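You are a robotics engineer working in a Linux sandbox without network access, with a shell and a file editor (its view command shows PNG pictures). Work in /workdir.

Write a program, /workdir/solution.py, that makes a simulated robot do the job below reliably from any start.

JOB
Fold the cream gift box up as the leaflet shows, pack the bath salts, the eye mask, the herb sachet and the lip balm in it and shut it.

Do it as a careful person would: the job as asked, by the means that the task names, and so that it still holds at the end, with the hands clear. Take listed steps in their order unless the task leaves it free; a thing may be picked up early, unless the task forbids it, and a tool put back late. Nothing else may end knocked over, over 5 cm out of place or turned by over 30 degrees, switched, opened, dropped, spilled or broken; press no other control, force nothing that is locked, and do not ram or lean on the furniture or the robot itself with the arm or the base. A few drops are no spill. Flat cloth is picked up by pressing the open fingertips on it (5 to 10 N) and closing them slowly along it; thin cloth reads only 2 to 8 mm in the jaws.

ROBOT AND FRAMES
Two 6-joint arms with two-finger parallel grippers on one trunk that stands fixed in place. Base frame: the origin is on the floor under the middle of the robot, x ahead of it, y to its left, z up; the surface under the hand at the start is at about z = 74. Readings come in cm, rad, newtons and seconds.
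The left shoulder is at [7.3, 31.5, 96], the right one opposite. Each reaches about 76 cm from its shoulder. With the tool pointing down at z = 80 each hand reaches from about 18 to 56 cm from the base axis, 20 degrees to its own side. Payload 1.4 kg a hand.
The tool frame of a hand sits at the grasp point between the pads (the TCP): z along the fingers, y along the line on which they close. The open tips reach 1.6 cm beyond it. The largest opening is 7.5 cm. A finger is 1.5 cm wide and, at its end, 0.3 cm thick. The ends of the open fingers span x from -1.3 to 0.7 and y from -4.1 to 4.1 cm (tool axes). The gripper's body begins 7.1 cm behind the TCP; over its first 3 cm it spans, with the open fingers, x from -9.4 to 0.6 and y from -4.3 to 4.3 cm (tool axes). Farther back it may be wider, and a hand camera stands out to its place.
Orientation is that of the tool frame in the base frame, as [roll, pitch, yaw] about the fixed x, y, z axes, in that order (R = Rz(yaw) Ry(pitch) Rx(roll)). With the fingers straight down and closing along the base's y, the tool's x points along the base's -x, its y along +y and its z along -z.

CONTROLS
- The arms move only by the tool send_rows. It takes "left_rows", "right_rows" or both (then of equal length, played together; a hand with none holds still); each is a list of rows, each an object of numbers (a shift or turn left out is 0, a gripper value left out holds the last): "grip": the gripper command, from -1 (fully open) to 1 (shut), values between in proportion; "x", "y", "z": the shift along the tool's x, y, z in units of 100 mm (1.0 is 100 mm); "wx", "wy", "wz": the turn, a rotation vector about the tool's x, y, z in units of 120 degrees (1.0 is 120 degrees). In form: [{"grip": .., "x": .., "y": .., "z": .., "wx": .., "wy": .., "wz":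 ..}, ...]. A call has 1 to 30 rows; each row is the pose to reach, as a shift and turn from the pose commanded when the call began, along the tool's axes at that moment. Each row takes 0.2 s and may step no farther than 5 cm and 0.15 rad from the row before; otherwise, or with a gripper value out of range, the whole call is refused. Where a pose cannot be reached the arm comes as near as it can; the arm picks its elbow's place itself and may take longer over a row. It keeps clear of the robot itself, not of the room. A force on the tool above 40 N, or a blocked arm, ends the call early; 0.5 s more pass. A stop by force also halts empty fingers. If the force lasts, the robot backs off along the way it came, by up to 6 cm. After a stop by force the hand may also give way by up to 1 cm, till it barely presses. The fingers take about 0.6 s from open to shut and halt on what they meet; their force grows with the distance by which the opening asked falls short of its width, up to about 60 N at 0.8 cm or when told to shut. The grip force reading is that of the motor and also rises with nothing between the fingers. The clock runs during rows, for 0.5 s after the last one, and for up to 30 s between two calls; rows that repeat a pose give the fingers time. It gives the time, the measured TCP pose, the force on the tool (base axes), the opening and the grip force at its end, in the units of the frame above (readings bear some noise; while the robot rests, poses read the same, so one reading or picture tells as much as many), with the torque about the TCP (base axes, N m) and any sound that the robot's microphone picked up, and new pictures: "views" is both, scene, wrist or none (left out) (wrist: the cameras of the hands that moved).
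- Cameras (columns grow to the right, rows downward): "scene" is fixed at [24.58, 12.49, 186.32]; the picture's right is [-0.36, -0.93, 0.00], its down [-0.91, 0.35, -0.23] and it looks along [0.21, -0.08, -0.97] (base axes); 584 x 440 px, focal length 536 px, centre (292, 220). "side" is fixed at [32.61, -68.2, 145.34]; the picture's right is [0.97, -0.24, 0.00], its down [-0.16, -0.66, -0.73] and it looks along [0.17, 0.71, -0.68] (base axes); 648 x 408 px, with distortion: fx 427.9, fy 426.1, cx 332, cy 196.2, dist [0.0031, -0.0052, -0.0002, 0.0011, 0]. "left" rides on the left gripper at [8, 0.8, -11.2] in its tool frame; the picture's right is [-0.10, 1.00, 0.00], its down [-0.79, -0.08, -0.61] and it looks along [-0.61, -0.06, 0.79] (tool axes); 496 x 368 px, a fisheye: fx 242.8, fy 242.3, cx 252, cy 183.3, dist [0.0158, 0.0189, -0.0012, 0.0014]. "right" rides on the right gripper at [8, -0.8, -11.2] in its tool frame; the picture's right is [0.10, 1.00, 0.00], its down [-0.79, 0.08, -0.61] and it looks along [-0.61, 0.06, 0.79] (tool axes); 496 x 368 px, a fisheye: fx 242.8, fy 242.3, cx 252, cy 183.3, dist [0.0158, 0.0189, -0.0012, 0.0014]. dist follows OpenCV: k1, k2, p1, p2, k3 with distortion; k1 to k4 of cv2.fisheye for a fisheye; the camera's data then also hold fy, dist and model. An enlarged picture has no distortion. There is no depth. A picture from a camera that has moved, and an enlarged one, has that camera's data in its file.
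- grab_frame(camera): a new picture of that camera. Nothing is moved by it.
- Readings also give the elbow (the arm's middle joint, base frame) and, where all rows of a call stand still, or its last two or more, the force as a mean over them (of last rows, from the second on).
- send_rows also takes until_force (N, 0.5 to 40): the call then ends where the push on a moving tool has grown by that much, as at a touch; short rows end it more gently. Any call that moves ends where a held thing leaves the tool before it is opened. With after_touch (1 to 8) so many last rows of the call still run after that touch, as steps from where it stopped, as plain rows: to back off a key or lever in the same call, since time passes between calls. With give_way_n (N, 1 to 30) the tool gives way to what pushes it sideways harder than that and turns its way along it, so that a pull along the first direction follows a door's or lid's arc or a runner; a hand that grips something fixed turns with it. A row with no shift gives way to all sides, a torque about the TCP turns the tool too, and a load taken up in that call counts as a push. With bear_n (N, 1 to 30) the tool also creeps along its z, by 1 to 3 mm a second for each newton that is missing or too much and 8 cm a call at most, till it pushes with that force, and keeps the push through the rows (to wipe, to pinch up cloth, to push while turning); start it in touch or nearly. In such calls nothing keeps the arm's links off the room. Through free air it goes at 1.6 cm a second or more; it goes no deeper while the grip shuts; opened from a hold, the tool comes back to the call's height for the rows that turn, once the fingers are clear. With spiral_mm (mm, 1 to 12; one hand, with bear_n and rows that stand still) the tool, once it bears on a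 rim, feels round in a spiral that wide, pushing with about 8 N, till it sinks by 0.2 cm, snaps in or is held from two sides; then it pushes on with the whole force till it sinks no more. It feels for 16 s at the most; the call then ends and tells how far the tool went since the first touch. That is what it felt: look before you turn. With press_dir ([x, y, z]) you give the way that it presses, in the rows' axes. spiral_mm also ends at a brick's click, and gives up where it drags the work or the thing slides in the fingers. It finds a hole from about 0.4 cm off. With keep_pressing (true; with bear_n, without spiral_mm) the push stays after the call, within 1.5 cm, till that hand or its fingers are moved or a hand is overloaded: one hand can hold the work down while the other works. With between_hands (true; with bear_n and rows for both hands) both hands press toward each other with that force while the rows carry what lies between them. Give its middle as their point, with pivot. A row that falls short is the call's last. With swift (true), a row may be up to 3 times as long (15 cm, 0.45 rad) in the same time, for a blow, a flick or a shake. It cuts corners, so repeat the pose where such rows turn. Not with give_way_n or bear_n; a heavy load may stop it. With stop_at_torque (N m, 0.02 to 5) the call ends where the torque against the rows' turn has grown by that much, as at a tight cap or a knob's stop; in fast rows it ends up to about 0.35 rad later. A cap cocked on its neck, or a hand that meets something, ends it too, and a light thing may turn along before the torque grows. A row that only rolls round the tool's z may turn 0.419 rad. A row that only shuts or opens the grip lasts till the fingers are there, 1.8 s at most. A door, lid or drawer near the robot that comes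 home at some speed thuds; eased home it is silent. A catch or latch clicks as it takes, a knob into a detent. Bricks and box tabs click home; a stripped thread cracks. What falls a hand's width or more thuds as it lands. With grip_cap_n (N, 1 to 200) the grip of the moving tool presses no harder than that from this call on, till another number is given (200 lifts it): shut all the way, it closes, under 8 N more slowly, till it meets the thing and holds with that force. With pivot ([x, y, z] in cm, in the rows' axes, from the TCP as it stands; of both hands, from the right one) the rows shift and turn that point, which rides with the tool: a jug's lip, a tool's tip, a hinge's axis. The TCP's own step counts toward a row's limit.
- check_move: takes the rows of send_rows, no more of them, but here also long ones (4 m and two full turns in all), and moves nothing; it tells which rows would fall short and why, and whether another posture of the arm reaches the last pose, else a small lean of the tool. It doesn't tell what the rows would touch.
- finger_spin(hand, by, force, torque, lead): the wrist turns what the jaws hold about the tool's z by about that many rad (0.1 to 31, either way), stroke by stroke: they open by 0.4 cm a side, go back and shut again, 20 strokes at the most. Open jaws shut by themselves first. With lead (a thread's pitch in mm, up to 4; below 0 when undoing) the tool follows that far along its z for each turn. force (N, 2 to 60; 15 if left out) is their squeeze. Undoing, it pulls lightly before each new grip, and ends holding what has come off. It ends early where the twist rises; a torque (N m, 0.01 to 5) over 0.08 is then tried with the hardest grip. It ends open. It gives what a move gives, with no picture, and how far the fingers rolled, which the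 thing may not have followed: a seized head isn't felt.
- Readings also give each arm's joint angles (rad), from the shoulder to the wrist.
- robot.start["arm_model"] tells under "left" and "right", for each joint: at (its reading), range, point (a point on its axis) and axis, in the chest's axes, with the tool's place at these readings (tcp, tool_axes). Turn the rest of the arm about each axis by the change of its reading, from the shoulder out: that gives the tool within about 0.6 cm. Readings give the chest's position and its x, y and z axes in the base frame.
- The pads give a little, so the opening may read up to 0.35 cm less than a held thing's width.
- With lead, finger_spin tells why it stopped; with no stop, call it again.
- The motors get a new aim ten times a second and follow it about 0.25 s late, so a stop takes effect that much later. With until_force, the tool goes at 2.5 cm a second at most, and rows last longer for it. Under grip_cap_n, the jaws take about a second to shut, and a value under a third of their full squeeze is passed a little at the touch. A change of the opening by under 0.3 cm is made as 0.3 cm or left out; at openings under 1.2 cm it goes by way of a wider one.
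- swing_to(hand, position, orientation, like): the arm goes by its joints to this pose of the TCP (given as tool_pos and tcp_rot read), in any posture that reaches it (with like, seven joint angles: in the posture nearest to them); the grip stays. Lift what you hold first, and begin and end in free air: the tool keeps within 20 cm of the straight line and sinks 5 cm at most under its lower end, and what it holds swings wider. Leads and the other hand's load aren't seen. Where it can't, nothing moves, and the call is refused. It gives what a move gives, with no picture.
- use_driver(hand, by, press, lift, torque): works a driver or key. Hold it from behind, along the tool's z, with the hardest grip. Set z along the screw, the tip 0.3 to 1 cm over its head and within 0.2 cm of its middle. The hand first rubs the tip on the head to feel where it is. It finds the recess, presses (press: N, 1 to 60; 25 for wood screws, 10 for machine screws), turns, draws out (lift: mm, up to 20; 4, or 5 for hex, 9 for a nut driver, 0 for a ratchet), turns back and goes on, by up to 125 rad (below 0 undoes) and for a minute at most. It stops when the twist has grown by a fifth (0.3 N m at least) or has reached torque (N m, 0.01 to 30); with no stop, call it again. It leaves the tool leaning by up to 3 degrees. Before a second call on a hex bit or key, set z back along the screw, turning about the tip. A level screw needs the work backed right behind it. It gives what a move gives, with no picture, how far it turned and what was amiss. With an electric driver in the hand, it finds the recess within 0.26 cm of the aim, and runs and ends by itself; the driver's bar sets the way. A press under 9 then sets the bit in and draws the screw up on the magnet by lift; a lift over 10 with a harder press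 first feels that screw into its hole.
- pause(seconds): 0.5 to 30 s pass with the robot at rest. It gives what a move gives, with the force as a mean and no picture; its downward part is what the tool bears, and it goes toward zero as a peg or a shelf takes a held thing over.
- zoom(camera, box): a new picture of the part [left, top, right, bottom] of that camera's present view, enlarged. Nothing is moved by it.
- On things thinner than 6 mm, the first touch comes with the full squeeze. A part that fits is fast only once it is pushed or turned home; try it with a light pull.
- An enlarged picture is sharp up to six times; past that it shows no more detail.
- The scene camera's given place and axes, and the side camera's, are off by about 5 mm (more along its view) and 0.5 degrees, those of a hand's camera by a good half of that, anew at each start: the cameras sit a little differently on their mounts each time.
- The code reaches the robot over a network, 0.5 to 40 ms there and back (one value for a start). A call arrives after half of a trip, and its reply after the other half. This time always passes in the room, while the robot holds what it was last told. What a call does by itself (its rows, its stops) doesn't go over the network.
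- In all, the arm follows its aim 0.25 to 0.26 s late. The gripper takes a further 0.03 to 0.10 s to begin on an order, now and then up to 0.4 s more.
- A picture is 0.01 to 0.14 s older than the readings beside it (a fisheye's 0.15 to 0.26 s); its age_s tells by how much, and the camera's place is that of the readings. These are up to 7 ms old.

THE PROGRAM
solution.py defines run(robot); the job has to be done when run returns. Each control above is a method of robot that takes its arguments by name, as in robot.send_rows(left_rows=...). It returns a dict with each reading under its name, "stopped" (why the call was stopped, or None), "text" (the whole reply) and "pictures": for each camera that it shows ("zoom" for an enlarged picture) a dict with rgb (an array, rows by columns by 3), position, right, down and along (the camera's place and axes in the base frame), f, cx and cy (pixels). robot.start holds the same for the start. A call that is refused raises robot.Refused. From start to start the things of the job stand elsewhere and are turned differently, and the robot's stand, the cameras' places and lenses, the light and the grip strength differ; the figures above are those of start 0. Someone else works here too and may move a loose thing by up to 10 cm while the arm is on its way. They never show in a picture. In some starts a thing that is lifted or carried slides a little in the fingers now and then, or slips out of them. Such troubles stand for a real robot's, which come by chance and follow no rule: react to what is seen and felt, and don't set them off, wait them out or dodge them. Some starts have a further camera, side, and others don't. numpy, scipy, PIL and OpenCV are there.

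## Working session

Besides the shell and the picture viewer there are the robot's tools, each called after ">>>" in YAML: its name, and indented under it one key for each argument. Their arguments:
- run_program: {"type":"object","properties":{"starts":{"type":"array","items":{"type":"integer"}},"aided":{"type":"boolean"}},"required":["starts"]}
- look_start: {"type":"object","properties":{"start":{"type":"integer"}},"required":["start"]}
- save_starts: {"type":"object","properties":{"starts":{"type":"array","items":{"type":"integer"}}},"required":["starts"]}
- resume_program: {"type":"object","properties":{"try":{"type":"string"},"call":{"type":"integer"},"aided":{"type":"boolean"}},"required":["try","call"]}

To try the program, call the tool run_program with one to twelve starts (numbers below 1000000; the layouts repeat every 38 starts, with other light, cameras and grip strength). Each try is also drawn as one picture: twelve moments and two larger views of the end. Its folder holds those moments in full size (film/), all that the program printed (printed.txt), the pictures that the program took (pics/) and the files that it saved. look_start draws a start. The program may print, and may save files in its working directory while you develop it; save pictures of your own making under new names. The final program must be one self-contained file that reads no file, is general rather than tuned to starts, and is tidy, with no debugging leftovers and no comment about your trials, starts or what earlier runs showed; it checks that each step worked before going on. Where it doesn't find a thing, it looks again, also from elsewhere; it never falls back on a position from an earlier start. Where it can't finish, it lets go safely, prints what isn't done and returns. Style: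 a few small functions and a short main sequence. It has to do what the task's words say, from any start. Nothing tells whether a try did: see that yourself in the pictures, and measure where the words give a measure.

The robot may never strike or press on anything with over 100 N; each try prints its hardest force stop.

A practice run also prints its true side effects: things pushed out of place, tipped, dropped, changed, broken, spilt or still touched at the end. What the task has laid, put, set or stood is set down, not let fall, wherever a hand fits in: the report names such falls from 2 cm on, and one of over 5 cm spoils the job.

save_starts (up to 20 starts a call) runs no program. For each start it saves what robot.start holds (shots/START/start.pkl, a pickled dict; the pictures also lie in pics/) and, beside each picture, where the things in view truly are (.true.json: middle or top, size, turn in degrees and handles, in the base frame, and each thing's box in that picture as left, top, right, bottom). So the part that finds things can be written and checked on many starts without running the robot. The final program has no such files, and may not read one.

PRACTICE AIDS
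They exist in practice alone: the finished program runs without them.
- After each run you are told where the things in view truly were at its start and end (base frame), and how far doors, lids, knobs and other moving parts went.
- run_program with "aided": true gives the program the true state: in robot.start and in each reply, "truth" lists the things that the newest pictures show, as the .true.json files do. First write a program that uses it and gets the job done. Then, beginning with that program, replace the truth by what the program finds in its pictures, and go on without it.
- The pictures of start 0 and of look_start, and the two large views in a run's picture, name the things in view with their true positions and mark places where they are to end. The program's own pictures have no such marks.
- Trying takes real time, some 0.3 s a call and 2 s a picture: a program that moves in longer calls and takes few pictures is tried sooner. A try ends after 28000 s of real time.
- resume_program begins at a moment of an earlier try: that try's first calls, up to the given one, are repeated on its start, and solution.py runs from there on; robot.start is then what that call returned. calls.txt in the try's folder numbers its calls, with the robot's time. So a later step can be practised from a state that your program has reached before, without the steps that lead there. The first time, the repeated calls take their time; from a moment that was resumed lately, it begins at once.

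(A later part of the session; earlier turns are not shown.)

```bash
cd /workdir && cat tools/n.py; python3 tools/n.py 104 380 454 530 | cut -c1-220
```

```text
"""n.py RUN START FROM TO : compact notes between calls"""
import sys,re,glob
d=glob.glob('/workdir/runs/%03d_start%s'%(int(sys.argv[1]),sys.argv[2]))[0]; a,b=map(int,sys.argv[3:5]); n=0
for l in open(d+'/notes.txt'):
    m=re.match(r' +(?:locate|look|gift|!! text|!!)? *(\d+) ',l) or re.match(r'== \S+ (\d+)',l)
    if m: n=int(m[1])
    if a<=n<=b and (len(sys.argv)<6 or re.search(sys.argv[5],l)):
        l=re.sub(r'-?\d+\.\d\d+',lambda m:'%.1f'%float(m[0]),l) if 'locate' not in l else l
        l=re.sub(r'\[ +','[',re.sub(r' +\]',']',re.sub(r' +',' ',l.strip()))); l=re.sub(r'(\d)\.(?=[ \]])',r'\1',l); print(re.sub(r'\b0\.(\d)',r'.\1',l).replace('lack ','').replace(' F ',' ')[:190])
locate 454 [.97, .89] moved .4 left [.5 .17 -.42] off -.7 -.3 .5 top=77(82) inner=102(97)
look 454 expected | off -.7 -.3 .5 top=77(82) inner=102(97)
== front 454 t=778
== real 1031 cpu 78 [34.2 -12.2 174.5] off -.7 -.3 .5 top=77(82) inner=102(97) | s+=89 bE+=86 fE+=90 b=15 f=90 top=82 inner=97 s-=89 fE-=90 bE-=77
plan .8 at [34.2 -12.2 174.5] right (1, 30, 0, 0) pin [0 2.5] [.1 -.3 .9] [.9 .4 -0] .8s
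locate 460 [.97, .96] moved .2 left [-.25 -.1 .04] off -.8 -.4 .7 top=77(82) inner=102(97)
locate 466 [.96, .76] moved .2 right [-.46 -.23 .66] off -1.0 -.5 .7 top=77(82) inner=102(98)
470 16>15 -2>2 29>26 [1.1 28.3 6.8] [-.2 -.2 -.4] [0 0 0]
472 22>21 66>65 12>15 [.8 13.3 18.6] [.1 -.6 -.1] [0 0 0]
474 88>75 10>25 0>-1 [.7 6.4 21.4] [.2 -.6 -.0] [0 0 0]
locate 479 [.95, .99] moved .3 right [.11 -.41 .1] off -.9 -.5 .6 bE-=77(84)
locate 479 [.93, .99] moved .1 right [-.01 -.11 0] off -.9 -.6 .5 bE-=77(84)
locate 481 [.97, .99] moved .0 right [.04 -0 .01] off -1.0 -.6 .6 bE-=77(84)
locate 481 [.96, .99] moved .0 right [-.01 -.02 -.02] off -1.0 -.6 .6 bE-=77(84)
look 481 expected b=44 lid=31 flap=10 | off -1.0 -.6 .6 b=34(35) lid=36(33) flap=5(7) bE-=77(84)
== back 481 t=832
== real 1125 cpu 87 [34.1 -12.7 174.6] off -1.0 -.6 .6 bE-=77(84) | s+=89 bE+=86 fE+=90 b=35 f=90 top=78 inner=101 lid=33 s-=88 flap=7 fE-=90 bE-=84
plan .9 at [42 -9 140.0] right (0, 20) pin [5.5 0] [.1 -.4 .9] [1 .2 0] 1.6s
locate 487 [.0, .08, .17, .0] moved inf right [.24 .57 -.41] off 7.5 -25.1 -26.0 b=34(26) lid=36(20) bE-=77(81)
Taking it up again: the box has been moved
locate 492 [.03, .16] moved inf off 5.3 -13.5 -59.0 b=34(26) lid=36(23) bE-=77(81)
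!! 500 heard thud
!! text 500 ['heard: thud']
locate 504 [.09, .35, .24, .28] moved inf right [.04 .87 .34] off 41.9 -26.1 -175.2 b=34(26) lid=36(24) bE-=77(81)
locate 506 [.13, .36, .27, .27] moved inf right [-.42 .71 .02] off 41.9 -25.9 -174.3 b=33(26) lid=36(24) bE-=77(81)
plan .6 at [42 9 40] left (0, 20) pin [-5.5 -2.5] [-.2 .1 1.0] [-.9 .3 -.2] .1s
Taking it up again: no hand can move the box
locate 508 [.14, .27] moved inf off 41.4 -21.4 -178.9 lid=33(24) bE-=77(81)
locate 516 [.05, .04, .08, .03] moved inf right [.92 .38 -.18] off 36.6 -40.3 -41.4 lid=33(24) bE-=77(81)
locate 518 [.05, .05, .13, .0] moved inf right [.27 -.22 0] off 36.6 -40.4 -41.1 lid=33(24) bE-=77(81)
plan 2.7 at [42 -9 155.0] right (42, 20) pin [3 -2.5] [.2 .1 1.0] [.9 .4 -.2] .1s
Taking it up again: no hand can move the box
locate 520 [.05, .13] moved inf off 36.4 -40.3 -40.5 lid=33(24) bE-=77(81)
locate 528 [.06, .05, .02, .08] moved inf right [1.7 .62 -.31] off 36.8 -40.6 -41.9 lid=33(24) bE-=77(81)
locate 530 [.04, .05, .22, .25] moved inf right [-45.56 12.28 .06] off 44.5 -35.2 -89.0 b=31(26) lid=37(24) bE-=77(81)
plan 2.4 at [42 -9 140.0] right (15, 20) pin [3 -2.5] [.3 -.2 .9] [.9 .3 -.3] 3.2s
TROUBLE no hand can move the box
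== trouble 530 t=936
== real 1237 cpu 107 [80.7 -21.1 92.0] off 44.5 -35.2 -89.0 b=31(26) lid=37(24) bE-=77(81) | s+=89 bE+=86 fE+=90 b=26 f=90 top=78 inner=101 lid=24 s-=88 flap=8 fE-=90 bE-=81
```

```bash
cd /workdir && cat src/watch.py src/place.py
```

```text
# ---------------------------------------------------------------- keeping track by the cameras

STANCES = (((0, 0, 14), 140, 15, 160, OPEN), ((4, 2, 7), 120, 35, 120, 0), ((-5, 2, 7), 70, 20, 70, 0))


def seen(work, pic, arm=None):
    blockers = np.vstack([arm_balls(each.hand, each.q + work.belief[each.hand], each.width) for each in work.arms])
    return View(work.belief, pic, arm, blockers, work.tints.get(arm and arm.hand, 0.0), work.edge)


def hand_view(work, arm):
    work.belief.stray(arm.hand)
    return seen(work, work.robot.grab_frame(camera=arm.hand)["pictures"][arm.hand], arm)


def box_view(work):
    """The scene camera's picture, enlarged round the box."""
    pic, points = work.scene, carry(work.belief.box, work.card())
    middle, size = (points.min(0) + points.max(0)) / 2, 2 * np.array([pic["cx"], pic["cy"]])
    part = size * min(1.0, (np.ptp(points, axis=0).max() / 2 + 26) * pic["f"] / np.linalg.norm(middle - pic["position"]) / size[1])
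    corner = np.clip(pixels(pic, carry(inverse(camera_pose(pic)), middle)) - part / 2, 0, size - part)
    return seen(work, work.robot.zoom(camera="scene", box=[int(v) for v in (*corner, *(corner + part))])["pictures"]["zoom"])


def locate(work, views):
    """Fits the box to pictures, and searches the first one if it isn't where it was.
    Returns how far it has moved; that is infinite if it isn't found."""
    belief = work.belief
    belief.doubt("box", [0.2, 0.2, 0, 0.015])
    (x, y, _, yaw), was, before = belief["box"], belief.box, (belief.x.copy(), belief.P.copy())
    shares = [fit_box(view) for view in views]
    if np.mean(shares) < 0.65:
        unmoved, (belief.x, belief.P), near = (shares, belief.x, belief.P), before, np.arange(-12, 13, 2)
        belief.assume("box", find_box(views[0], x + near, y + near, np.degrees(yaw) + np.arange(-30, 31, 10)), [1.0, 1.0, 0.05, 0.06])
        shares = [fit_box(view) for view in views]
        if np.mean(shares) < np.mean(unmoved[0]) + 0.1:
            shares, belief.x, belief.P = unmoved
    return np.dot(apart(was, belief.box), (1, 12)) if shares[0] > 0.3 else np.inf


def aim(work, arm):
    """Corrects where a hand is taken to be beside the box, by a picture from where it stands."""
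    if locate(work, [box_view(work), hand_view(work, arm)]) > 2.5:
        raise Trouble("the box has been moved")


def read_box(work, views):
    """Tells whether the box is found. The front wall's top is too narrow to be read."""
    work.belief.doubt("creases", [0.8 * (name != "top") for name in CREASES])
    for name, angle in work.expected.items():
        work.belief.assume(name, angle, 0.2 if name == "top" else 10.0)
    moved = locate(work, views)
    doubtful = {"front" if name == "top" else name for name, support in zip(CREASES, sum(view.support for view in views)) if support < -10}
    amiss = {name: work.belief.angles[name] for name in doubtful}
    likely = {name: angle for name, angle in {**(amiss if moved < np.inf else {}), **work.expected}.items() if name != "top"}
    if likely:
        read_creases(work.belief, views, likely)
        moved = locate(work, views)
    return moved < np.inf


def look(work, arm=None, away=False):
    """Finds where the box is, and how far the creases that were worked on, or are amiss, have come.
    The arm's camera helps; then that arm may go away, out of the scene camera's view."""
    views = [hand_view(work, arm)] if arm else []
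    if away:
        read_box(work, [box_view(work), *views])
        park(work, arm)
    if not read_box(work, [box_view(work), *views]):
        raise Trouble("the box isn't where it was")
    work.expected = {}


def hover(work, arm, spot, towards, tilt, camera, width):
    """Brings a hand over the box, or as near to that as it can come."""
    side = SIDE[arm.hand]
    places = np.linspace(work.belief["box"][:3] + np.multiply(spot, [1, side, 1]), [29, side * 28, TABLE + 15], 13)
    pose, _ = cheapest([(k / 3, rigid(lean(side * towards, tilt, side * camera), place)) for k, place in enumerate(places)],
                       lambda pose, _: awkward(work, arm.hand, joints_for(arm.hand, pose), OPEN, work.panels({}))[0])
    travel(work, arm, pose, width)


def inspect(work):
    """A look with both hands out of the way, helped by the camera of the nearer one."""
    withdraw(work)
    if not read_box(work, [box_view(work)]):
        seek_box(work, table_views(work))
    arm = max(work.arms, key=lambda arm: SIDE[arm.hand] * work.belief["box"][1])
    with suppress(Trouble):
        hover(work, arm, *STANCES[0])
        look(work, arm, away=True)


def calibrate(work, arm):
    """Three pictures of the flat blank tell the joints' offsets and the hand camera's place."""
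    for stance in STANCES:
        hover(work, arm, *stance)
        work.robot.pause(seconds=0.5)
        view = hand_view(work, arm)
        fit_fingertips(view)
        locate(work, [box_view(work), view])
    park(work, arm)


def table_views(work):
    """Pictures of the table: the scene camera's, then the hands' from one place after another."""
    withdraw(work)
    yield seen(work, work.robot.grab_frame(camera="scene")["pictures"]["scene"])
    for arm, (x, y, camera) in product(work.arms, ((33, 22, 180), (40, 30, 135), (30, 0, 150))):
        with suppress(Trouble):
            travel(work, arm, rigid(lean(180, 10, SIDE[arm.hand] * camera), [x, SIDE[arm.hand] * y, TABLE + 20]), OPEN)
        yield hand_view(work, arm)


def seek_box(work, views):
    belief = work.belief
    for view in views:
        before = belief.x.copy(), belief.P.copy()
        belief.assume("box", find_box(view, work.edge + np.arange(3, 40, 3), range(-45, 25, 3), range(0, 360, 15)), SPREAD["box"])
        if fit_box(view) > 0.5:
            return
        belief.x, belief.P = before
    raise Trouble("the box isn't to be found")


def see_gifts(work, view, names):
    """Notes the places of these gifts, and returns those that the picture doesn't show."""
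    found = {name: find_gift(view, name, work.ground) for name in names}
    work.gifts.update({name: place for name, place in found.items() if place is not None})
    return [name for name in names if found[name] is None]


def seek_gifts(work, names):
    for view in table_views(work):
        names = see_gifts(work, view, names)
        if not names:
            return
    raise Trouble(f"the {names[0]} isn't to be found")


def see_gift(work, view, name):
    """Brings a gift's place up to date, and tells how far off it was."""
    was, place = work.gifts[name], find_gift(view, name, work.ground)
    if place is None:
        seek_gifts(work, [name])
        return np.inf
    work.gifts[name] = np.array([*place[:3], was[3] + (place[3] - was[3] + np.pi / 2) % np.pi - np.pi / 2])
    return np.linalg.norm((work.gifts[name] - was) * [1, 1, 1, 3])


def survey(work):
    """Finds the table's edge and colour, the leaflet and the blank in the pictures from the start."""
    pictures = work.robot.start["pictures"]
    work.scene = pictures["scene"]
    work.edge = table_edge(seen(work, work.scene))
    for arm in (None, *work.arms):
        work.tints[arm and arm.hand] = table_tint(seen(work, pictures[arm.hand if arm else "scene"], arm), work.edge)
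    view = seen(work, work.scene)
    work.things = find_leaflet(view, work.edge)
    seek_box(work, chain([view], table_views(work)))


def get_ready(work):
    for arm in work.arms:
        park(work, arm)
    for arm in work.arms:
        calibrate(work, arm)
    seek_gifts(work, list(GIFTS))
    row = np.array(list(work.gifts.values()))[:, :2]
    along = np.linalg.svd(row - row.mean(0))[2][0]
    work.board = placed([*row.mean(0), TABLE, np.arctan2(-along[0], along[1])])
    balls = carry(work.board, plane(np.linspace(-4.5, 4.5, 4), np.linspace(-13, 13, 11), BOARD[2]).reshape(-1, 3))
    work.things = np.vstack([work.things, np.pad(balls, ((0, 0), (0, 1)), constant_values=2.0)])


# ---------------------------------------------------------------- putting the box where the hands have room

EASY = 4.0          # a plan that costs less is good enough
DRAG_FORCE = 8.0


class NoRoom(Trouble):
    pass


@contextmanager
def supposing(work, place):
    """Lets the box stand elsewhere, in thought."""
    index, real = work.belief.index["box"], work.belief["box"]
    work.belief.x[index] = place
    yield
    work.belief.x[index] = real


def clearance(work, points, place):
    """The least by which the card is clear of things and of the trunk, and its middle behind the table's edge."""
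    points = carry(placed(place), points)
    return min(gap_between(np.pad(points, ((0, 0), (0, 1))), work.things) - 1.5, points[:, 0].min() - TRUNK_FRONT - 1.5,
               points[:, 0].mean() - work.edge - 3, place[0] - work.edge - 4)


def walls_up(work):
    return [name for name in SIDES if work.belief.angles[name] > 60]


def free_places(work, liked):
    """Places to which the box can be slid, those near the one liked or its mirror image first. A flat blank keeps its turn."""
    here, points, places = work.belief["box"], work.card(), []
    for x, y, yaw in (liked, (liked[0], -liked[1], 180 - liked[2])):
        more = 3 * (1 - np.cos(here[3] - np.radians(yaw))) if walls_up(work) else 5 * (y > 0)
        turns = np.radians(yaw + np.arange(-45, 46, 15)) if walls_up(work) else here[3:]
        for ahead, aside, turned in product(max(-3, work.edge + 4.2 - x) + np.arange(0, 19, 3), range(-24, 13, 4), turns):
            cost = more + np.hypot(ahead, aside / 2) + 8 * (1 - np.cos(turned - np.radians(yaw))) ** 0.5
            places.append((cost, x + ahead, y + aside, here[2], here[3] + (turned - here[3] + np.pi) % (2 * np.pi) - np.pi))
    least = min(clearance(work, points, here) - 0.3, 0)
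    return (place for place in np.array(sorted(places))[:, 1:] if clearance(work, points, place) > 0
            and all(clearance(work, points, on_way) > least for on_way in np.linspace(here, place, 12)))


def holds(work):
    """Ways to take hold of the box, with their cost: jaws on a side wall, or else a finger on the floor."""
    now = work.belief.angles
    if walls_up(work):
        return [(abs(spot) / 20 + (slant / 30) ** 2, wall_hold(name, 86, spot, slant, camera))
                for name, spot, slant, camera in product(walls_up(work), WALL_SPOTS, (0, -20, 20), (1, -1))]
    return [((tilt / 50) ** 2 + np.hypot(*spot) / 30, Step(rigid(lean(way, tilt, way + camera), [*spot, CARD]), 0.0, now, -np.eye(3), DRAG_FORCE))
            for spot, way, tilt, camera in product(((0, 0), (0, -5), (0, 5), (5, 0)), range(0, 360, 45), (8, 25), (0, 90, -90))]


def slide(work, place):
    """Slides the box towards a place, as far as one hand can with one hold."""
    here, gripped = work.belief["box"], bool(walls_up(work))

    def cost(option, budget):
        arm, step, part = option
        total = 0.0
        for at in np.linspace(here + part * (place - here), here, 4):
            with supposing(work, at):
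                total = max(total, stroke_cost(work, arm, [step, drawn_back(step)], PANELS)[0])
            if total > min(budget, UNFIT):
                return np.inf
        return total

    best, _ = cheapest([(so_far + 6 * (1 - part), (arm, step, part)) for so_far, step in holds(work)
                        for arm in work.arms for part in (1.0, 0.6, 0.3)], cost)
    if not best:
        raise Trouble("no hand can move the box")
    arm, step, part = best
    park(work, arm.partner)
    travel(work, arm, work.belief.box @ drawn_back(step).pose, 3.5 * gripped)
    aim(work, arm)
    here = work.belief["box"]
    arm.move(work.belief.box @ step.pose, pace=1.0)
    push = np.zeros(3) if gripped else DRAG_FORCE * (0.5 * unit((place - here)[:3] * [1, 1, 0]) - UP)
    arm.grip(0, hold=1) if gripped else arm.press(push * UP)
    held, start = inverse(work.belief.box) @ arm.goal, arm.pose
    arm.follow([arm.wanted] * 2, push=push)
    arm.move(*[placed(at) @ held for at in np.linspace(here, here + part * (place - here), 9)[1:]], pace=1.2, push=push, hold=2)
    end = arm.goal[:3, 3] + start[:3, 3] - carry(work.belief.box, held[:3, 3])
    for _ in range(2):
        arm.shift(np.clip(end - arm.pose[:3, 3], -1.5, 1.5) * [1, 1, 0], pace=0.5, push=push)
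    box = arm.pose @ inverse(start) @ work.belief.box
    turned = rotvec(box[:3, :3] @ work.belief.box[:3, :3].T)[2] * gripped
    work.belief.assume("box", [*box[:2, 3], here[2], here[3] + turned], [1.0, 1.0, 0.05, 0.06])
    arm.grip(3.0, hold=1) if gripped else arm.follow([arm.wanted] * 3)
    arm.move(arm.goal @ rigid(np.eye(3), -4 * UP), pace=1.5)
    look(work, arm)
    return part == 1


def bring(work, place):
    let_go(work)
    for attempt in range(5):
        if slide(work, place):
            return
    raise Trouble("the box doesn't get to its place")


def with_room(work, liked, plan):
    """plan() gives a cost and what is to be done; if that is too awkward where the box stands, the box is moved first."""
    for attempt in range(4):
        cost, *found = plan()
        if cost < EASY * (1 + attempt) and cost < UNFIT:
            return found
        let_go(work)
        lowest, best = min(cost - 1, UNFIT), None
        for k, place in enumerate(islice(free_places(work, liked), 200)):
            with supposing(work, place):
                lowest, best = min((lowest, best), (plan()[0], place), key=lambda pair: pair[0])
            if lowest < min(0.75 * EASY + k / 15, UNFIT) or k >= 60 and lowest < UNFIT:
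                break
        if best is not None:
            bring(work, best)
        elif cost < UNFIT:
            return plan()[1:]
        else:
            break
    raise NoRoom("the hands find no room for it")
```

```bash
cd /workdir && cat src/plan.py src/body.py; sed -n 479,493p runs/104_start380/calls.txt | cut -c1-250
```

```text
# ---------------------------------------------------------------- choosing postures and ways

Step = namedtuple("Step", "pose width angles axes load squeeze base", defaults=(np.eye(3), 0.0, 0.0, "floor"))
Step.__doc__ = """A hand's pose in the box frame, its opening, the creases' angles by then, the pushed panel's axes (along
its crease, out from it, into it), the force that it should take, one to keep up towards the crease, and the panel
that lies on the table."""

PIN_FORCE = 24.0
MOST_PUSH = 15.0
ELBOW_RESERVE = np.array([0, 0, 0.18, 0, 0, 0])
FLOOR = list(product((-5.5, -3, 0, 3, 5.5), (-5, -2.5, 0, 2.5, 5)))
ON_FLOOR = [(0.0, spot) for spot in FLOOR]
LEGS = {(6, 0): 0.0, (2, 0): 0.1, (0, 0): 0.2, (12, 0): 0.2, (0, 8): 0.2}    # a way's ends: cm up, cm back along the tool, and the cost
DETOURS = np.array([[0, -1, 0.3, 0.5, 0, 0], [0, 1, -1.6, 0.6, 0, 0], [0, 0, 0, 0, 0, 3]])    # joints' turns: up, outward, round


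class Work:
    """The robot and what it knows of its workplace."""

    def __init__(self, robot):
        self.robot, self.belief = robot, Belief()
        self.arms = [Arm(robot, hand, self.belief) for hand in SIDE]
        self.arms[0].partner, self.arms[1].partner = self.arms[::-1]
        self.scene, self.tints = None, {}
        self.edge, self.board, self.things = 0.0, None, np.zeros((0, 4))
        self.gifts, self.packed, self.expected = {}, {}, {}
        self.holder, self.caution = None, 0.0

    def panels(self, angles, base="floor"):
        maps = folded({**self.belief.angles, **angles})
        return self.belief.box @ inverse(maps[base]) @ np.array(list(maps.values()))

    def card(self):
        """Points along the panels' edges, in the box frame."""
        return place_points(np.array(list(folded(self.belief.angles).values()))[EDGE_PANEL], EDGE_POINT)[::3]

    def turned(self, vector):
        return self.belief.box[:3, :3] @ vector

    def on_table(self, point):
        """How far behind the table's edge a point of the box frame lies."""
        return carry(self.belief.box, point)[0] - self.edge

    def ground(self, x, y):
        """The height of the board, the box's floor or the table."""
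        if self.board is None or np.all(np.abs(carry(inverse(self.board), [x, y, TABLE])) < BOARD / 2):
            return TABLE + BOARD[2]
        return TABLE + CARD * np.all(np.abs(carry(inverse(self.belief.box), [x, y, TABLE])) < 8)


def bulk(arm):
    """The room that an arm takes up; the robot also keeps the other one clear of where it is aimed."""
    return np.vstack([arm_balls(arm.hand, q, arm.width) for q in (arm.wanted + arm.belief[arm.hand], joints_for(arm.hand, arm.aim))])


def crowding(work, balls, room, panels, touching, others, budget=np.inf):
    """What speaks against an arm's place, for what is near it."""
    gap = min(gaps_to_ledge(room, 1, TRUNK_FRONT, TRUNK_TOP).min() - 0.5, gap_between(balls[:-LINKS], balls[-1:]),
              *(gap_between(room, other) for other in others))
    cost = penalty(gap - work.caution, 1.0, 3.5) + penalty(gap_between(balls, work.things), 0.7, 2.5)
    if cost > budget:
        return np.inf
    gaps, table = gaps_to_panels(balls, panels), gaps_to_ledge(balls, -1, work.edge, TABLE)
    fingers = np.arange(len(balls)) < 2 * len(FINGER)
    gaps[np.resize([name in touching for name in PANELS], len(gaps))] += 0.7 + 0.7 * fingers
    return cost + penalty(min(gaps.min(), (table + fingers).min()), 0.3, 1.3)


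def awkward(work, hand, q, width, panels, touching=(), others=(), push=None, budget=np.inf):
    """What speaks against a posture (infinite if it can't be taken or is over budget), and the room that it takes up."""
    read = q - work.belief[hand]
    sent = read if push is None else read + push @ jacobian(hand, q)[:3] * (1 + FLEX) / STIFFNESS
    margin = np.min([read - JOINT_LOW - ELBOW_RESERVE, JOINT_HIGH - read, sent - JOINT_LOW, JOINT_HIGH - sent + 0.03]
                    / np.array([1, 1, 1.7, 1, 1, 0.8]))
    cost = penalty(margin, 0.04, 0.25)
    if margin < 0.01 or cost > budget:
        return np.inf, None
    balls = arm_balls(hand, q, width)
    room = np.vstack([balls, arm_balls(hand, sent, width)])
    return cost + crowding(work, balls, room, panels, touching, others, budget - cost), room


def stroke_cost(work, arm, steps, touching, others=()):
    """The same for a whole stroke, judged by some of its steps."""
    total, room, postures = 0.0, [], []
    for step in steps:
        postures.append(joints_for(arm.hand, work.belief.box @ step.pose))
        if np.any((postures[-1] < JOINT_LOW) | (postures[-1] > JOINT_HIGH)):
            return np.inf, None
    for step, q in zip(steps, postures):
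        push = work.turned(step.axes @ [0, -step.squeeze, step.load]) if step.load else None
        cost, balls = awkward(work, arm.hand, q, step.width, work.panels(step.angles, step.base), touching, others, push)
        if cost > UNFIT:
            return np.inf, None
        total, room = max(total, cost) + 0.2 * min(total, cost), room + [balls]
    return total, [np.vstack(room)]


def choose_pin(spots, work, arm, steps, others):
    """Where and how a hand best presses the card down, out of the way of a stroke. spots: (cost, (x, y))"""
    panels, side = np.vstack([work.panels(step.angles, step.base) for step in steps]), SIDE[arm.hand]
    options = [(cost + (tilt / 50) ** 2 + abs(camera) / 900, (spot, side * way, tilt, side * way + camera))
               for cost, spot in spots if work.on_table([*spot, 0]) > 2
               for way, tilt, camera in product(range(60, 181, 24), (12, 22, 31, 40), (0, -45, 45, -90, 90, 180))]
    if arm is work.holder:
        here = carry(inverse(work.belief.box), arm.goal[:3, 3])[:2]
        options += [(cost - 1.0, "stay") for cost, spot in spots if np.linalg.norm(here - spot) < 1.5]

    def pose(option):
        return arm.goal if option == "stay" else rigid(lean(*option[1:]), carry(work.belief.box, [*option[0], CARD]))

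    best, cost = cheapest(options, lambda option, budget: awkward(work, arm.hand, joints_for(arm.hand, pose(option)), 0, panels,
                                                                  (), others, -PIN_FORCE * UP, min(budget, UNFIT))[0])
    return None if best in (None, "stay") else inverse(work.belief.box) @ pose(best), cost


def share_out(work, options, keys, touching, choose_help):
    """The cost, the arm that works, its option and the helping hand's pose. keys(option) gives telling steps of the work."""
    best = (np.inf, None, None, None)
    for arm in work.arms:
        left = list(options)
        for _ in range(3):
            option, cost = cheapest(left, lambda option, _: stroke_cost(work, arm, keys(option), touching)[0])
            if cost >= best[0]:
                break
            if not choose_help:
                best = (cost, arm, option, None)
                break
            steps, left = keys(option), [pair for pair in left if pair[1] != option]
            pin, more = choose_help(work, arm.partner, steps, stroke_cost(work, arm, steps, touching)[1])
            best = min(best, (cost + more, arm, option, pin), key=lambda plan: plan[0])
            if more < 1.5:
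                break
    return best


def way(arm, pose, leave, arrive, *detour):
    """Joint readings that lead to a pose: straight out, across with a detour, straight in."""
    def off(end, up, back):
        return shifted(end, up * UP - back * end[:3, 2])

    first, bulge = arm.line(off(arm.goal, *leave), pace=2.0), detour @ DETOURS
    last = [arm.joints(off(pose, *row)) for row in np.linspace(arrive, (0, 0), sum(arrive) // 2 + 1)]
    turns = np.abs(last[0] - first[-1]) + 2 * np.abs(bulge)
    part = np.linspace(0, 1, int((turns / [0.075, 0.075, 0.1, 0.1, 0.12, 0.13]).max()) + 2)[1:-1, None]
    return first + list(first[-1] + part * (last[0] - first[-1]) + np.sin(np.pi * part) * bulge) + last


def travel(work, arm, pose, width=None, may_ask=True):
    """Takes a hand through free air to a pose; the other arm may be asked to make way."""
    panels, others = work.panels({}), [bulk(arm.partner)]
    widths = (arm.width, arm.width if width is None else width)
    ends = np.array([arm.goal[:3, 3], pose[:3, 3]])

    def cost_at(q, opening):
        at_end = np.linalg.norm(ends - arm.true_pose(q)[:3, 3], axis=1).min() < 2.5
        balls = arm_balls(arm.hand, q + work.belief[arm.hand], opening)
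        return crowding(work, balls, balls, panels, PANELS if at_end else (), others)

    def cost(option, budget):
        path, highest = way(arm, pose, *option), 0.0
        slack = np.minimum(path - JOINT_LOW - ELBOW_RESERVE, JOINT_HIGH - path)
        if np.any(slack.min(0) < np.minimum(spare, 0.06) - 0.01):
            return np.inf
        for k in sorted(range(len(path)), key=lambda k: k % 4):
            highest = max(highest, cost_at(path[k], np.interp(k, (0, len(path)), widths)) - anyway)
            if highest >= min(budget, UNFIT):
                return np.inf
        return highest

    postures = (arm.wanted, arm.joints(pose))
    anyway, spare = max(map(cost_at, postures, widths)), np.minimum(postures - JOINT_LOW - ELBOW_RESERVE, JOINT_HIGH - postures).min(0)
    options = product(LEGS, LEGS, (0, 0.15, 0.3, 0.5), (0, 0.25, -0.25), (0, 0.3, -0.3))
    best, _ = cheapest([(LEGS[option[0]] + LEGS[option[1]] + 1.5 * np.abs(option[2:]).sum(), option) for option in options], cost)
    if best:
        arm.follow(way(arm, pose, *best), width=widths if abs(widths[1] - widths[0]) > 0.3 else None)
    elif may_ask and not work.holder:
        park(work, arm.partner, False)
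        travel(work, arm, pose, width, False)
    else:
        raise Trouble(f"the {arm.hand} arm finds no clear way")


def park(work, arm, may_ask=True):
    pose = rigid(lean(0, 0, SIDE[arm.hand] * 140), [25, SIDE[arm.hand] * 43, 94])
    if apart(arm.goal, pose)[0] > 3:
        travel(work, arm, pose, None, may_ask)


def let_go(work, ways=(0.0,)):
    """Takes the hand that presses the card down off it, by that one of the ways aside which suits the other arm best."""
    arm, work.holder = work.holder, None
    if arm:
        arm.follow([arm.wanted] * 4)
        arm.move(max((shifted(arm.goal, 1.5 * UP + aside) for aside in ways),
                     key=lambda pose: gap_between(arm_balls(arm.hand, joints_for(arm.hand, pose), 0), bulk(arm.partner))))


def stand_back(work, arm):
    let_go(work)
    park(work, arm)


def pin_down(work, arm, pin):
    """Presses the card down with shut fingers; with no pin given, the hand stays on the present one."""
    if pin is None:
        return
    let_go(work)
    park(work, arm.partner)
    travel(work, arm, work.belief.box @ shifted(pin, 1.5 * UP), 0)
    aim(work, arm)
    arm.move(work.belief.box @ pin, pace=0.5)
    arm.press(-0.7 * PIN_FORCE * UP)
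    arm.follow([arm.wanted] * 3, push=arm.push * np.clip(PIN_FORCE / max(arm.force[2], 1), 1.0, 1.6))
    work.holder = arm


def brace(work, force):
    """The pressing hand also pushes that way (box frame), against what is to come."""
    arm = work.holder
    arm.follow([arm.wanted] * 2, push=work.turned(force) + arm.push[2] * UP)


def sweep(work, arm, steps, offset=0.0, stuck=np.inf):
    """Pushes a panel through the steps, adding force for as long as the fingertips lag. Tells whether they stayed on it
    and never lagged by as much as counts for stuck."""
    extra, width = np.zeros(3), arm.width
    for step in steps:
        axes = work.turned(step.axes)
        for _ in range(2):
            force = extra + axes @ [0, -step.squeeze, step.load]
            arm.move(shifted(work.belief.box @ step.pose, offset), push=force / max(1.0, np.linalg.norm(force) / MOST_PUSH),
                     pace=np.interp(step.squeeze, (3, 6, 10), (0.6, 0.3, 0.15)),
                     width=None if abs(step.width - width) < 0.3 else (width, step.width))
            width, (_, out, into) = step.width, arm.lack @ axes
            work.note(arm, step, force @ axes)
            if step.squeeze > 3.5 and out > 1.3 or not step.width and into < -2.8 or into > stuck:
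                return False
            lag = axes @ [0, 0 if step.squeeze else out, max(into, 0)]
            extra = 0.75 * extra + 2.5 * lag / max(1.0, np.linalg.norm(lag) / 1.2)
            if np.linalg.norm(lag) < 0.9:
                break
    return True


def withdraw(work):
    """Both hands let go, draw back and go to their parking places."""
    arms, work.holder = sorted(work.arms, key=lambda arm: arm is work.holder), None
    for arm in arms:
        if gaps_to_panels(hand_balls(arm.pose, arm.width), work.panels({})).min() < 5:
            with suppress(Trouble):
                arm.follow([arm.q] * 3, width=arm.width + 2.3 if 0.1 < arm.width < 2.2 else None)
                arm.move(arm.goal @ rigid(np.eye(3), -4 * UP), pace=1.0)
            arm.relax()
    for arm in arms + arms[:1]:
        with suppress(Trouble):
            park(work, arm, False)


def persist(work, job):
    """Does a job; after a mishap the hands withdraw, and it is taken up again with a fresh look and more room."""
    for work.caution in (0.0, 0.5, 1.0):
        try:
            return job(work)
        except Trouble as trouble:
            print("Taking it up again:", trouble)
            inspect(work)
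    job(work)


# ---------------------------------------------------------------- keeping clear; bulk is told as balls: x, y, z, radius

def beads(a, b, count):
    return np.linspace(a, b, count).tolist()


FINGER = np.array(beads([0.2, 0.3, -1.6, 0.4], [-1.6, 0.3, -1.6, 0.4], 3)
                  + beads([0.0, 0.5, -3.0, 0.6], [-2.8, 0.5, -3.0, 0.6], 3)
                  + beads([-0.3, 0.9, -4.8, 0.9], [-4.2, 0.9, -4.8, 0.9], 4)
                  + beads([-0.6, 1.2, -7.0, 1.3], [-8.2, 1.2, -7.2, 1.3], 5))
PALM = np.array([[x, y, -9.8, 1.9] for x in (-1.2, -4.4, -7.6) for y in (-2.7, 0, 2.7)]
                + beads([-4.4, 0, -13.0, 3.5], [-4.4, 0, -16.0, 3.5], 2)
                + beads([0.5, 0, -13.0, 1.2], [5.5, 0, -13.2, 1.2], 3) + [[8.6, 0, -13.6, 2.2]])
UNFIT = 12.0
LINKS = 10          # how many of an arm's balls lie behind its wrist
TRUNK_FRONT, TRUNK_TOP = 15.8, 86.0
PANEL_GAPS = np.array([cv2.distanceTransform(1 - mask, cv2.DIST_L2, 5) / 10 for mask in PANEL_MASKS])


def hand_balls(pose, width):
    finger = FINGER + [0, width / 2, 0, 0]
    balls = np.vstack([finger, finger * [1, -1, 1, 1], PALM])
    return np.column_stack([carry(pose, balls[:, :3]), balls[:, 3]])


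def arm_balls(hand, q, width):
    """The fingers first, then the rest of the hand, then the links up to the shoulder."""
    pose, (_, shoulder, elbow, fore, wrist, _), axes = forward(hand, q)
    links = [[*wrist, 4.0], [*(wrist + 5.0 * SIDE[hand] * axes[4]), 4.6], *beads([*fore, 4.8], [*(elbow + 3 * UP), 6.4], 6),
             *beads([*elbow, 5.0], [*shoulder, 5.0], 5)[1:]]
    return np.vstack([hand_balls(pose, width), links])


def gap_between(a, b):
    return (cdist(a[:, :3], b[:, :3]) - a[:, 3:] - b[:, 3]).min(initial=np.inf)


def gaps_to_ledge(balls, facing, front, top):
    """For the table or the trunk, whose front faces along x (1) or against it (-1)."""
    return np.hypot(np.maximum(facing * (balls[:, 0] - front), 0), np.maximum(balls[:, 2] - top, 0)) - balls[:, 3]


def gaps_to_panels(balls, poses):
    local = (balls[:, :3] - poses[:, None, :3, 3]) @ poses[:, :3, :3]
    cell = np.clip((local[..., :2] + 35) * 10, 0, 699).astype(int)
    beside = PANEL_GAPS[np.arange(len(poses))[:, None] % len(PANELS), cell[..., 1], cell[..., 0]] + np.maximum(local[..., 1] - 35, 0)
    return np.hypot(beside, np.maximum(np.abs(local[..., 2] - CARD / 2) - CARD / 2, 0)) - balls[:, 3]


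def penalty(gap, least, enough):
    """Nothing with room enough, 1 at the least gap, and soon more than UNFIT below that."""
    short = max(0.0, (enough - gap) / (enough - least))
    return short ** 2 + 100 * max(0.0, short - 1)


def cheapest(options, cost):
    """Of (cost so far, option) pairs, the one that is cheapest with its further cost(option, budget); and that sum."""
    best, lowest = None, np.inf
    for so_far, option in sorted(options, key=lambda pair: pair[0]):
        if so_far >= lowest:
            break
        total = so_far + cost(option, lowest - so_far)
        if total < lowest:
            best, lowest = option, total
    return best, lowest
479 824.3 s zoom
480 831.8 s send_rows
481 831.8 s zoom
482 836.8 s send_rows
483 837.5 s send_rows
484 844.5 s send_rows
485 848.8 s send_rows
486 848.8 s zoom
487 848.8 s grab_frame
488 850.4 s send_rows
489 851.7 s send_rows
490 852.5 s swing_to
491 856.8 s send_rows
492 856.8 s zoom
493 857.1 s grab_frame
```

```bash
cd /workdir && for s in 414 417 390 393 403; do echo "--- $s"; grep -n -B4 -A1 "box has been moved" runs/104_start$s/notes.txt | cut -c1-200; done; cat tools/mv.py
```

```text
--- 414
245-== front 475 t=807
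246-  == real 1093 cpu 79 [ 37.08 -11.72 188.37] off 0.4 -0.1 -0.6 top=77(81) inner=102(98) | fE+=90 s+=89 top=81 inner=98 f=90 bE+=82 fE-=90 b=15 s-=89 wing+=8 bE-=80
247-  plan 1.3 at [ 37.08 -11.72 188.37] right (1, 42, 0, -15) pin [0.  2.5] [ 0.21 -0.31  0.93] [ 0.8  0.6 -0. ] 1.1s
248-  locate 481 [0.01, 0.22, 0.51, 0.6] moved 8.6 left [ 1.18 -7.22 -0.14] off 0.9 -2.8 0.3 top=77(81) inner=102(98)
249:Taking it up again: the box has been moved
250-  locate 486 [0.46, 0.98] moved 2.8 off 0.4 -0.2 -0.3 top=77(81) inner=102(98)
--- 417
259-== back 522 t=963
260-  == real 1286 cpu 132 [ 34.33 -12.   175.81] off -0.6 0.3 -0.2 top=77(81) inner=102(98) bE-=78(84) | fE+=90 s+=89 f=90 top=81 inner=98 bE+=88 b=35 fE-=90 s-=89 flap=9 wing+=1 lid=28 bE-=84
261-  plan 0.6 at [ 42.    -9.   155.01] right (15, 20) pin [ 5.5 -2.5] [0.19 0.09 0.98] [ 0.9  0.4 -0.2] 0.1s
262-  locate 528 [0.01, 0.01, 0.63, 0.0] moved 14.2 right [ 1.17 13.41 -0.1 ] off -1.2 -0.1 2.5 top=77(81) inner=102(98) b=34(27) lid=31(26)
263:Taking it up again: the box has been moved
264-  locate 533 [0.95] moved 0.8 off -0.8 0.1 0.8 top=77(81) inner=102(98)
--- 390
219-== back 414 t=711
220-  == real 993 cpu 64 [ 34.03 -12.23 175.06] off -0.1 -0.1 -1.0 top=77(81) inner=102(98) | s+=89 bE+=86 fE+=90 b=34 f=90 top=81 inner=98 s-=89 lid=31 flap=10 bE-=84 fE-=90
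221-  plan 0.9 at [ 42.    -9.   140.01] right (0, 20) pin [ 5.5 -2.5] [ 0.18 -0.11  0.98] [ 1.   0.2 -0.1] 0.3s
222-  locate 420 [0.21, 0.16, 0.12, 0.0] moved inf right [-0.67  0.02  0.1 ] off -1.0 -9.9 -0.7 b=33(26) top=77(81) inner=102(98) lid=32(27)
223:Taking it up again: the box has been moved
224-  locate 425 [0.22, 0.12] moved inf off -1.1 -9.8 -1.3 b=33(26) top=77(81) inner=102(98) lid=32(27)
--- 393
430-  look 877 expected b=48 lid=48 flap=62 | off -2.9 -1.5 0.0 top=77(84) b=68(47) inner=102(95) s-=83(89) lid=47(51) flap=-34(72) bE-=81(86)
431-  plan 2.2 at [ 37.62 -10.99 191.06] right (0, 0, 1) pin (0, 24, -1) 0.2s
432-  locate 880 [0.3, 0.75, 0.79, 0.4] moved 0.3 left [ 0.81  0.75 -0.07] off -2.8 -1.3 -0.3 top=77(84) b=67(47) inner=102(95) s-=78(89) flap=-34(72) bE-=81(86)
433-  locate 884 [0.23, 0.0, 0.42, 0.87] moved 2.6 right [ 1.98 -1.36  0.43] off -0.6 -1.5 0.7 top=77(84) b=65(48) inner=102(95) s-=78(89) flap=-34(72) bE-=81(86)
434:Taking it up again: the box has been moved
435-  locate 893 [0.76] moved 0.2 off -0.5 -1.5 0.0 f=84(89) top=77(84) b=62(48) inner=102(95) s-=78(89) flap=-34(72) bE-=81(86)
--- 403
380-  locate 779 [0.17, 0.63] moved 12.7 off 0.2 -0.3 0.1 b=88(14) lid=94(45) flap=86(69)
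381-== shut 779 t=1300
382-  == real 1741 cpu 114 [ 37.52   2.34 180.08] off 0.2 -0.3 0.1 b=88(14) lid=94(45) flap=86(69) | s+=89 fE+=90 bE+=87 wing+=86 f=90 inner=99 b=14 top=80 lid=45 flap=69 wing-=86 bE-=80 fE-=90 s-=89
383-  locate 782 [0.15, 0.62, 0.12, 0.03] moved inf left [0.07 0.3  0.25] off 0.3 -0.2 -0.3 b=89(14) lid=94(45) flap=86(69)
384:Taking it up again: the box has been moved
385-  locate 784 [0.56, 0.54] moved 0.1 off 0.2 -0.2 -0.0 b=89(14) lid=94(45) flap=86(69)
"""gifts that move while no jaws hold them"""
import glob,pickle,os,sys,numpy as np
for d in sorted(glob.glob('runs/*')):
    n=int(os.path.basename(d)[:3])
    if n<int(sys.argv[1]) or not os.path.exists(d+'/log.pkl'): continue
    log=pickle.load(open(d+'/log.pkl','rb'))['log']; last={}; out=[]; hands={}
    for r in log:
        was=dict(hands)
        for h in('left','right'):
            if h+'_width' in r: hands[h]=(np.array(r[h+'_tool_pos']),r[h+'_width'])
        for t in r.get('truth',[]):
            if t['name'] in('bath salts','eye mask','herb sachet','lip balm'):
                p=np.array(t['centre'])
                if t['name'] in last and np.linalg.norm(p-last[t['name']])>1.0 and not any(np.linalg.norm(q-p)<3 and abs(w-t['size'][1])<.4 for q,w in hands.values()):
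                    out.append(f"{r['n']} {t['name'][:4]} {(p-last[t['name']]).round(1)} hand {min(np.linalg.norm(q-p) for q,w in hands.values()):.0f}")
                last[t['name']]=p
    if out: print(os.path.basename(d),out[:4])
```

```bash
cd /workdir && diff old/src_c17a/plan.py src/plan.py; diff old/src_c17a/arm.py src/arm.py; diff old/src_c17a/body.py src/body.py; cat src/arm.py; cat tools/tr.py
```

```text
192,193c192,193
< def let_go(work):
<     """Takes the hand that presses the card down off it."""
---
> def let_go(work, ways=(0.0,)):
>     """Takes the hand that presses the card down off it, by that one of the ways aside which suits the other arm best."""
197c197,198
<         arm.shift(1.5 * UP)
---
>         arm.move(max((shifted(arm.goal, 1.5 * UP + aside) for aside in ways),
>                      key=lambda pose: gap_between(arm_balls(arm.hand, joints_for(arm.hand, pose), 0), bulk(arm.partner))))


# ---------------------------------------------------------------- moving the soft arms

STIFFNESS = np.array([80.0, 80.0, 80.0, 20.0, 10.0, 10.0]) * 100      # N cm for a radian
FLEX = 0.08                                                           # unread give, as a share of the read one
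DRAG_UP = np.array([5.0, 13.0, 12.0, 10.0, 9.0, 7.0]) / 1000          # how far a moving joint trails its aim
DRAG_DOWN = np.array([5.0, 20.0, 12.0, 12.0, 9.0, 7.0]) / 1000
OPEN = 7.5
FULL_SQUEEZE = 200


class Trouble(Exception):
    pass


def in_short_steps(last, steps):
    """The same aims and openings, with more in between where a row would be too long."""
    short = []
    for aim, width in steps:
        far, angle = apart(last, aim)
        n = int(max(far / 4.6, angle / 0.145)) + 1
        short, last = short + [(between(last, aim, k / n), width) for k in range(1, n + 1)], aim
    return short


class Arm:
    """Moves a hand through true poses, allowing for its joints' offsets, friction and softness."""

    def __init__(self, robot, hand, belief):
        self.robot, self.hand, self.belief, self.partner, self.clicks = robot, hand, belief, None, 0
        self.read(robot.start)
        self.rest(self.read_pose)

    def read(self, reply):
        R = Rotation.from_euler("xyz", reply[self.hand + "_tcp_rot"]).as_matrix()
        self.read_pose = rigid(R, reply[self.hand + "_tool_pos"] + TIP * R[:, 2])
        self.width, self.force = reply[self.hand + "_width"], np.array(reply[self.hand + "_force"])
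        self.clicks += reply.get("heard", "").count("click")

    def rest(self, aim):
        """Starts afresh from where the hand is."""
        self.aim, self.lead, self.push = aim, np.zeros(6), np.zeros(6)
        self.wanted = self.q

    def relax(self):
        """After a call that ended early the robot's aim isn't known; this sets it to where the hand is."""
        self.rest(self.read_pose)
        R = self.aim[:3, :3]
        with suppress(self.robot.Refused):
            self.read(self.robot.swing_to(hand=self.hand, position=(self.aim[:3, 3] - TIP * R[:, 2]).tolist(),
                                          orientation=Rotation.from_matrix(R).as_euler("xyz").tolist()))

    def resume(self, reply):
        """A stop of the other arm has taken this one's push off, too."""
        self.read(reply)
        aim, self.aim = self.aim, self.read_pose
        if np.any(self.push):
            self.play([(between(self.aim, aim, part), None) for part in (0.4, 0.7, 1.0)])
        else:
            self.rest(self.aim)

    @property
    def q(self):
        q = joints_for(self.hand, self.read_pose)
        return q - FLEX * (joints_for(self.hand, self.aim) - q - self.lead)

    def true_pose(self, q):
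        return forward(self.hand, q + self.belief[self.hand])[0]

    @property
    def pose(self):
        return self.true_pose(self.q)

    @property
    def goal(self):
        return self.true_pose(self.wanted)

    @property
    def lack(self):
        return self.goal[:3, 3] - self.pose[:3, 3]

    def joints(self, pose):
        return joints_for(self.hand, pose) - self.belief[self.hand]

    def line(self, *poses, pace=2.5):
        """Joint readings along straight lines through the poses, pace cm a row."""
        path, start = [], self.goal
        for pose in poses:
            far, angle = apart(start, pose)
            n = int(max(far / pace, angle / min(0.11, 0.07 * pace))) + 1
            path += [self.joints(between(start, pose, k / n)) for k in range(1, n + 1)]
            start = pose
        return path

    def script(self, path, push=(0, 0, 0), width=None, hold=0):
        """Aims and openings that play a path while the push on the fingertips (N) goes over to the one given."""
        if np.any((path < JOINT_LOW - 0.03) | (path > JOINT_HIGH + 0.03)):
            raise Trouble(f"the {self.hand} arm can't reach that far")
        aims, pushes = [], np.linspace(self.push, np.pad(push, (0, 6 - len(push))), len(path) + 1)[1:]
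        for q, force in zip(path, pushes):
            self.lead = np.clip(self.lead + 6 * (q - self.wanted), np.minimum(self.lead, -DRAG_DOWN),
                                np.maximum(self.lead, DRAG_UP))
            self.wanted, self.push = q, force
            q = q + self.lead + force @ jacobian(self.hand, q) * (1 + FLEX) / STIFFNESS
            aims.append(forward(self.hand, np.clip(q, JOINT_LOW + 0.01, JOINT_HIGH - 0.01))[0])
        widths = [None] * len(aims) if width is None else np.linspace(*np.resize(width, 2), len(aims) + 1)[1:]
        steps = list(zip(aims, widths))
        return steps + steps[-1:] * hold

    def row(self, aim, width):
        to_tcp = rigid(np.eye(3), -TIP * UP)
        step = inverse(self.aim @ to_tcp) @ aim @ to_tcp
        numbers = [*step[:3, 3] / 10, *np.degrees(rotvec(step[:3, :3])) / 120]
        row = dict(zip(("x", "y", "z", "wx", "wy", "wz"), map(float, numbers)))
        return row if width is None else {**row, "grip": float(1 - 2 * width / OPEN)}

    def play(self, steps, **options):
        """Sends such a script. Where card that slides between the jaws has ended a call, the rest is sent anew."""
        slips = 0
        while steps:
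            steps = in_short_steps(self.aim, steps)
            part, steps = steps[:30], steps[30:]
            reply = self.robot.send_rows(**{self.hand + "_rows": [self.row(*step) for step in part]}, **options)
            self.read(reply)
            why = reply["stopped"] or next((why for key, why in reply.items() if "out of reach" in key), None)
            if reply["stopped"]:
                self.partner.resume(reply)
            if not why:
                self.aim = part[-1][0]
            elif "left the tool" in why and slips < 5:
                done = re.search(r"row (\d+)", why)
                self.aim, steps, slips = self.read_pose, part[int(done[1]) - 1 if done else 0:] + steps, slips + 1
            else:
                missed = np.linalg.norm(self.goal[:3, 3] - self.true_pose(joints_for(self.hand, self.read_pose))[:3, 3])
                self.relax()
                if missed > 1.5:
                    raise Trouble(f"a move was stopped: {why}")
                return

    def follow(self, path, push=(0, 0, 0), width=None, hold=0, squeeze=FULL_SQUEEZE):
        self.play(self.script(path, push, width, hold), **({} if width is None else {"grip_cap_n": squeeze}))

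    def move(self, *poses, pace=2.5, **options):
        self.follow(self.line(*poses, pace=pace), **options)

    def shift(self, by, **options):
        self.move(shifted(self.goal, by), **options)

    def settle(self, within=0.1):
        """In free air: takes up what the hand still lacks of its goal."""
        for _ in range(3):
            if np.linalg.norm(self.lack) < within:
                break
            goal, self.wanted = self.wanted, self.q
            self.lead = np.clip(joints_for(self.hand, self.aim) - self.wanted, -2 * DRAG_DOWN, 2 * DRAG_UP)
            self.follow([goal])

    def grip(self, width, **options):
        self.follow([self.wanted], push=self.push, width=width, **options)

    def press(self, force):
        """Pushes with that force (N) from where the fingertips are."""
        self.wanted, force = self.q, np.pad(force, (0, 6 - len(force)))
        self.lead = np.clip(6 * (force @ jacobian(self.hand, self.wanted)) / STIFFNESS, -DRAG_DOWN, DRAG_UP) * 0.5
        self.follow([self.wanted] * (2 + int(np.linalg.norm(force) / 3)), push=force)
"""tr.py RUN START FROM TO names : true angles when they change"""
import sys,glob,pickle,numpy as np
d=glob.glob('/workdir/runs/%03d_start%s'%(int(sys.argv[1]),sys.argv[2]))[0]; a,b=map(int,sys.argv[3:5])
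S={'s+':'right side','s-':'left side','fE+':'right front ear','fE-':'left front ear','bE+':'right back ear','bE-':'left back ear','f':'front wall','top':'wall top','inner':'inner wall','b':'back wall','lid':'lid','w+':'right lid wing','w-':'left lid wing','flap':'lid flap'}
last=None;T={}
for r in pickle.load(open(d+'/log.pkl','rb'))['log']:
    T.update({t['name']:t for t in r.get('truth',[])})
    if not a<=r['n']<=b: continue
    v=np.array([T.get('cream gift box '+S[k],{}).get('now',np.nan) for k in sys.argv[5].split(',')])
    if last is None or np.abs(v-last).max()>float(sys.argv[6] if len(sys.argv)>6 else 2):
        B=T['cream gift box']; print(r['n'],v.round(0),np.round(B['centre'],1),B['yaw'],B.get('tilt',''),'F',r.get('left_force'),r.get('right_force'),r.get('left_width'),r.get('right_width')); last=v
```

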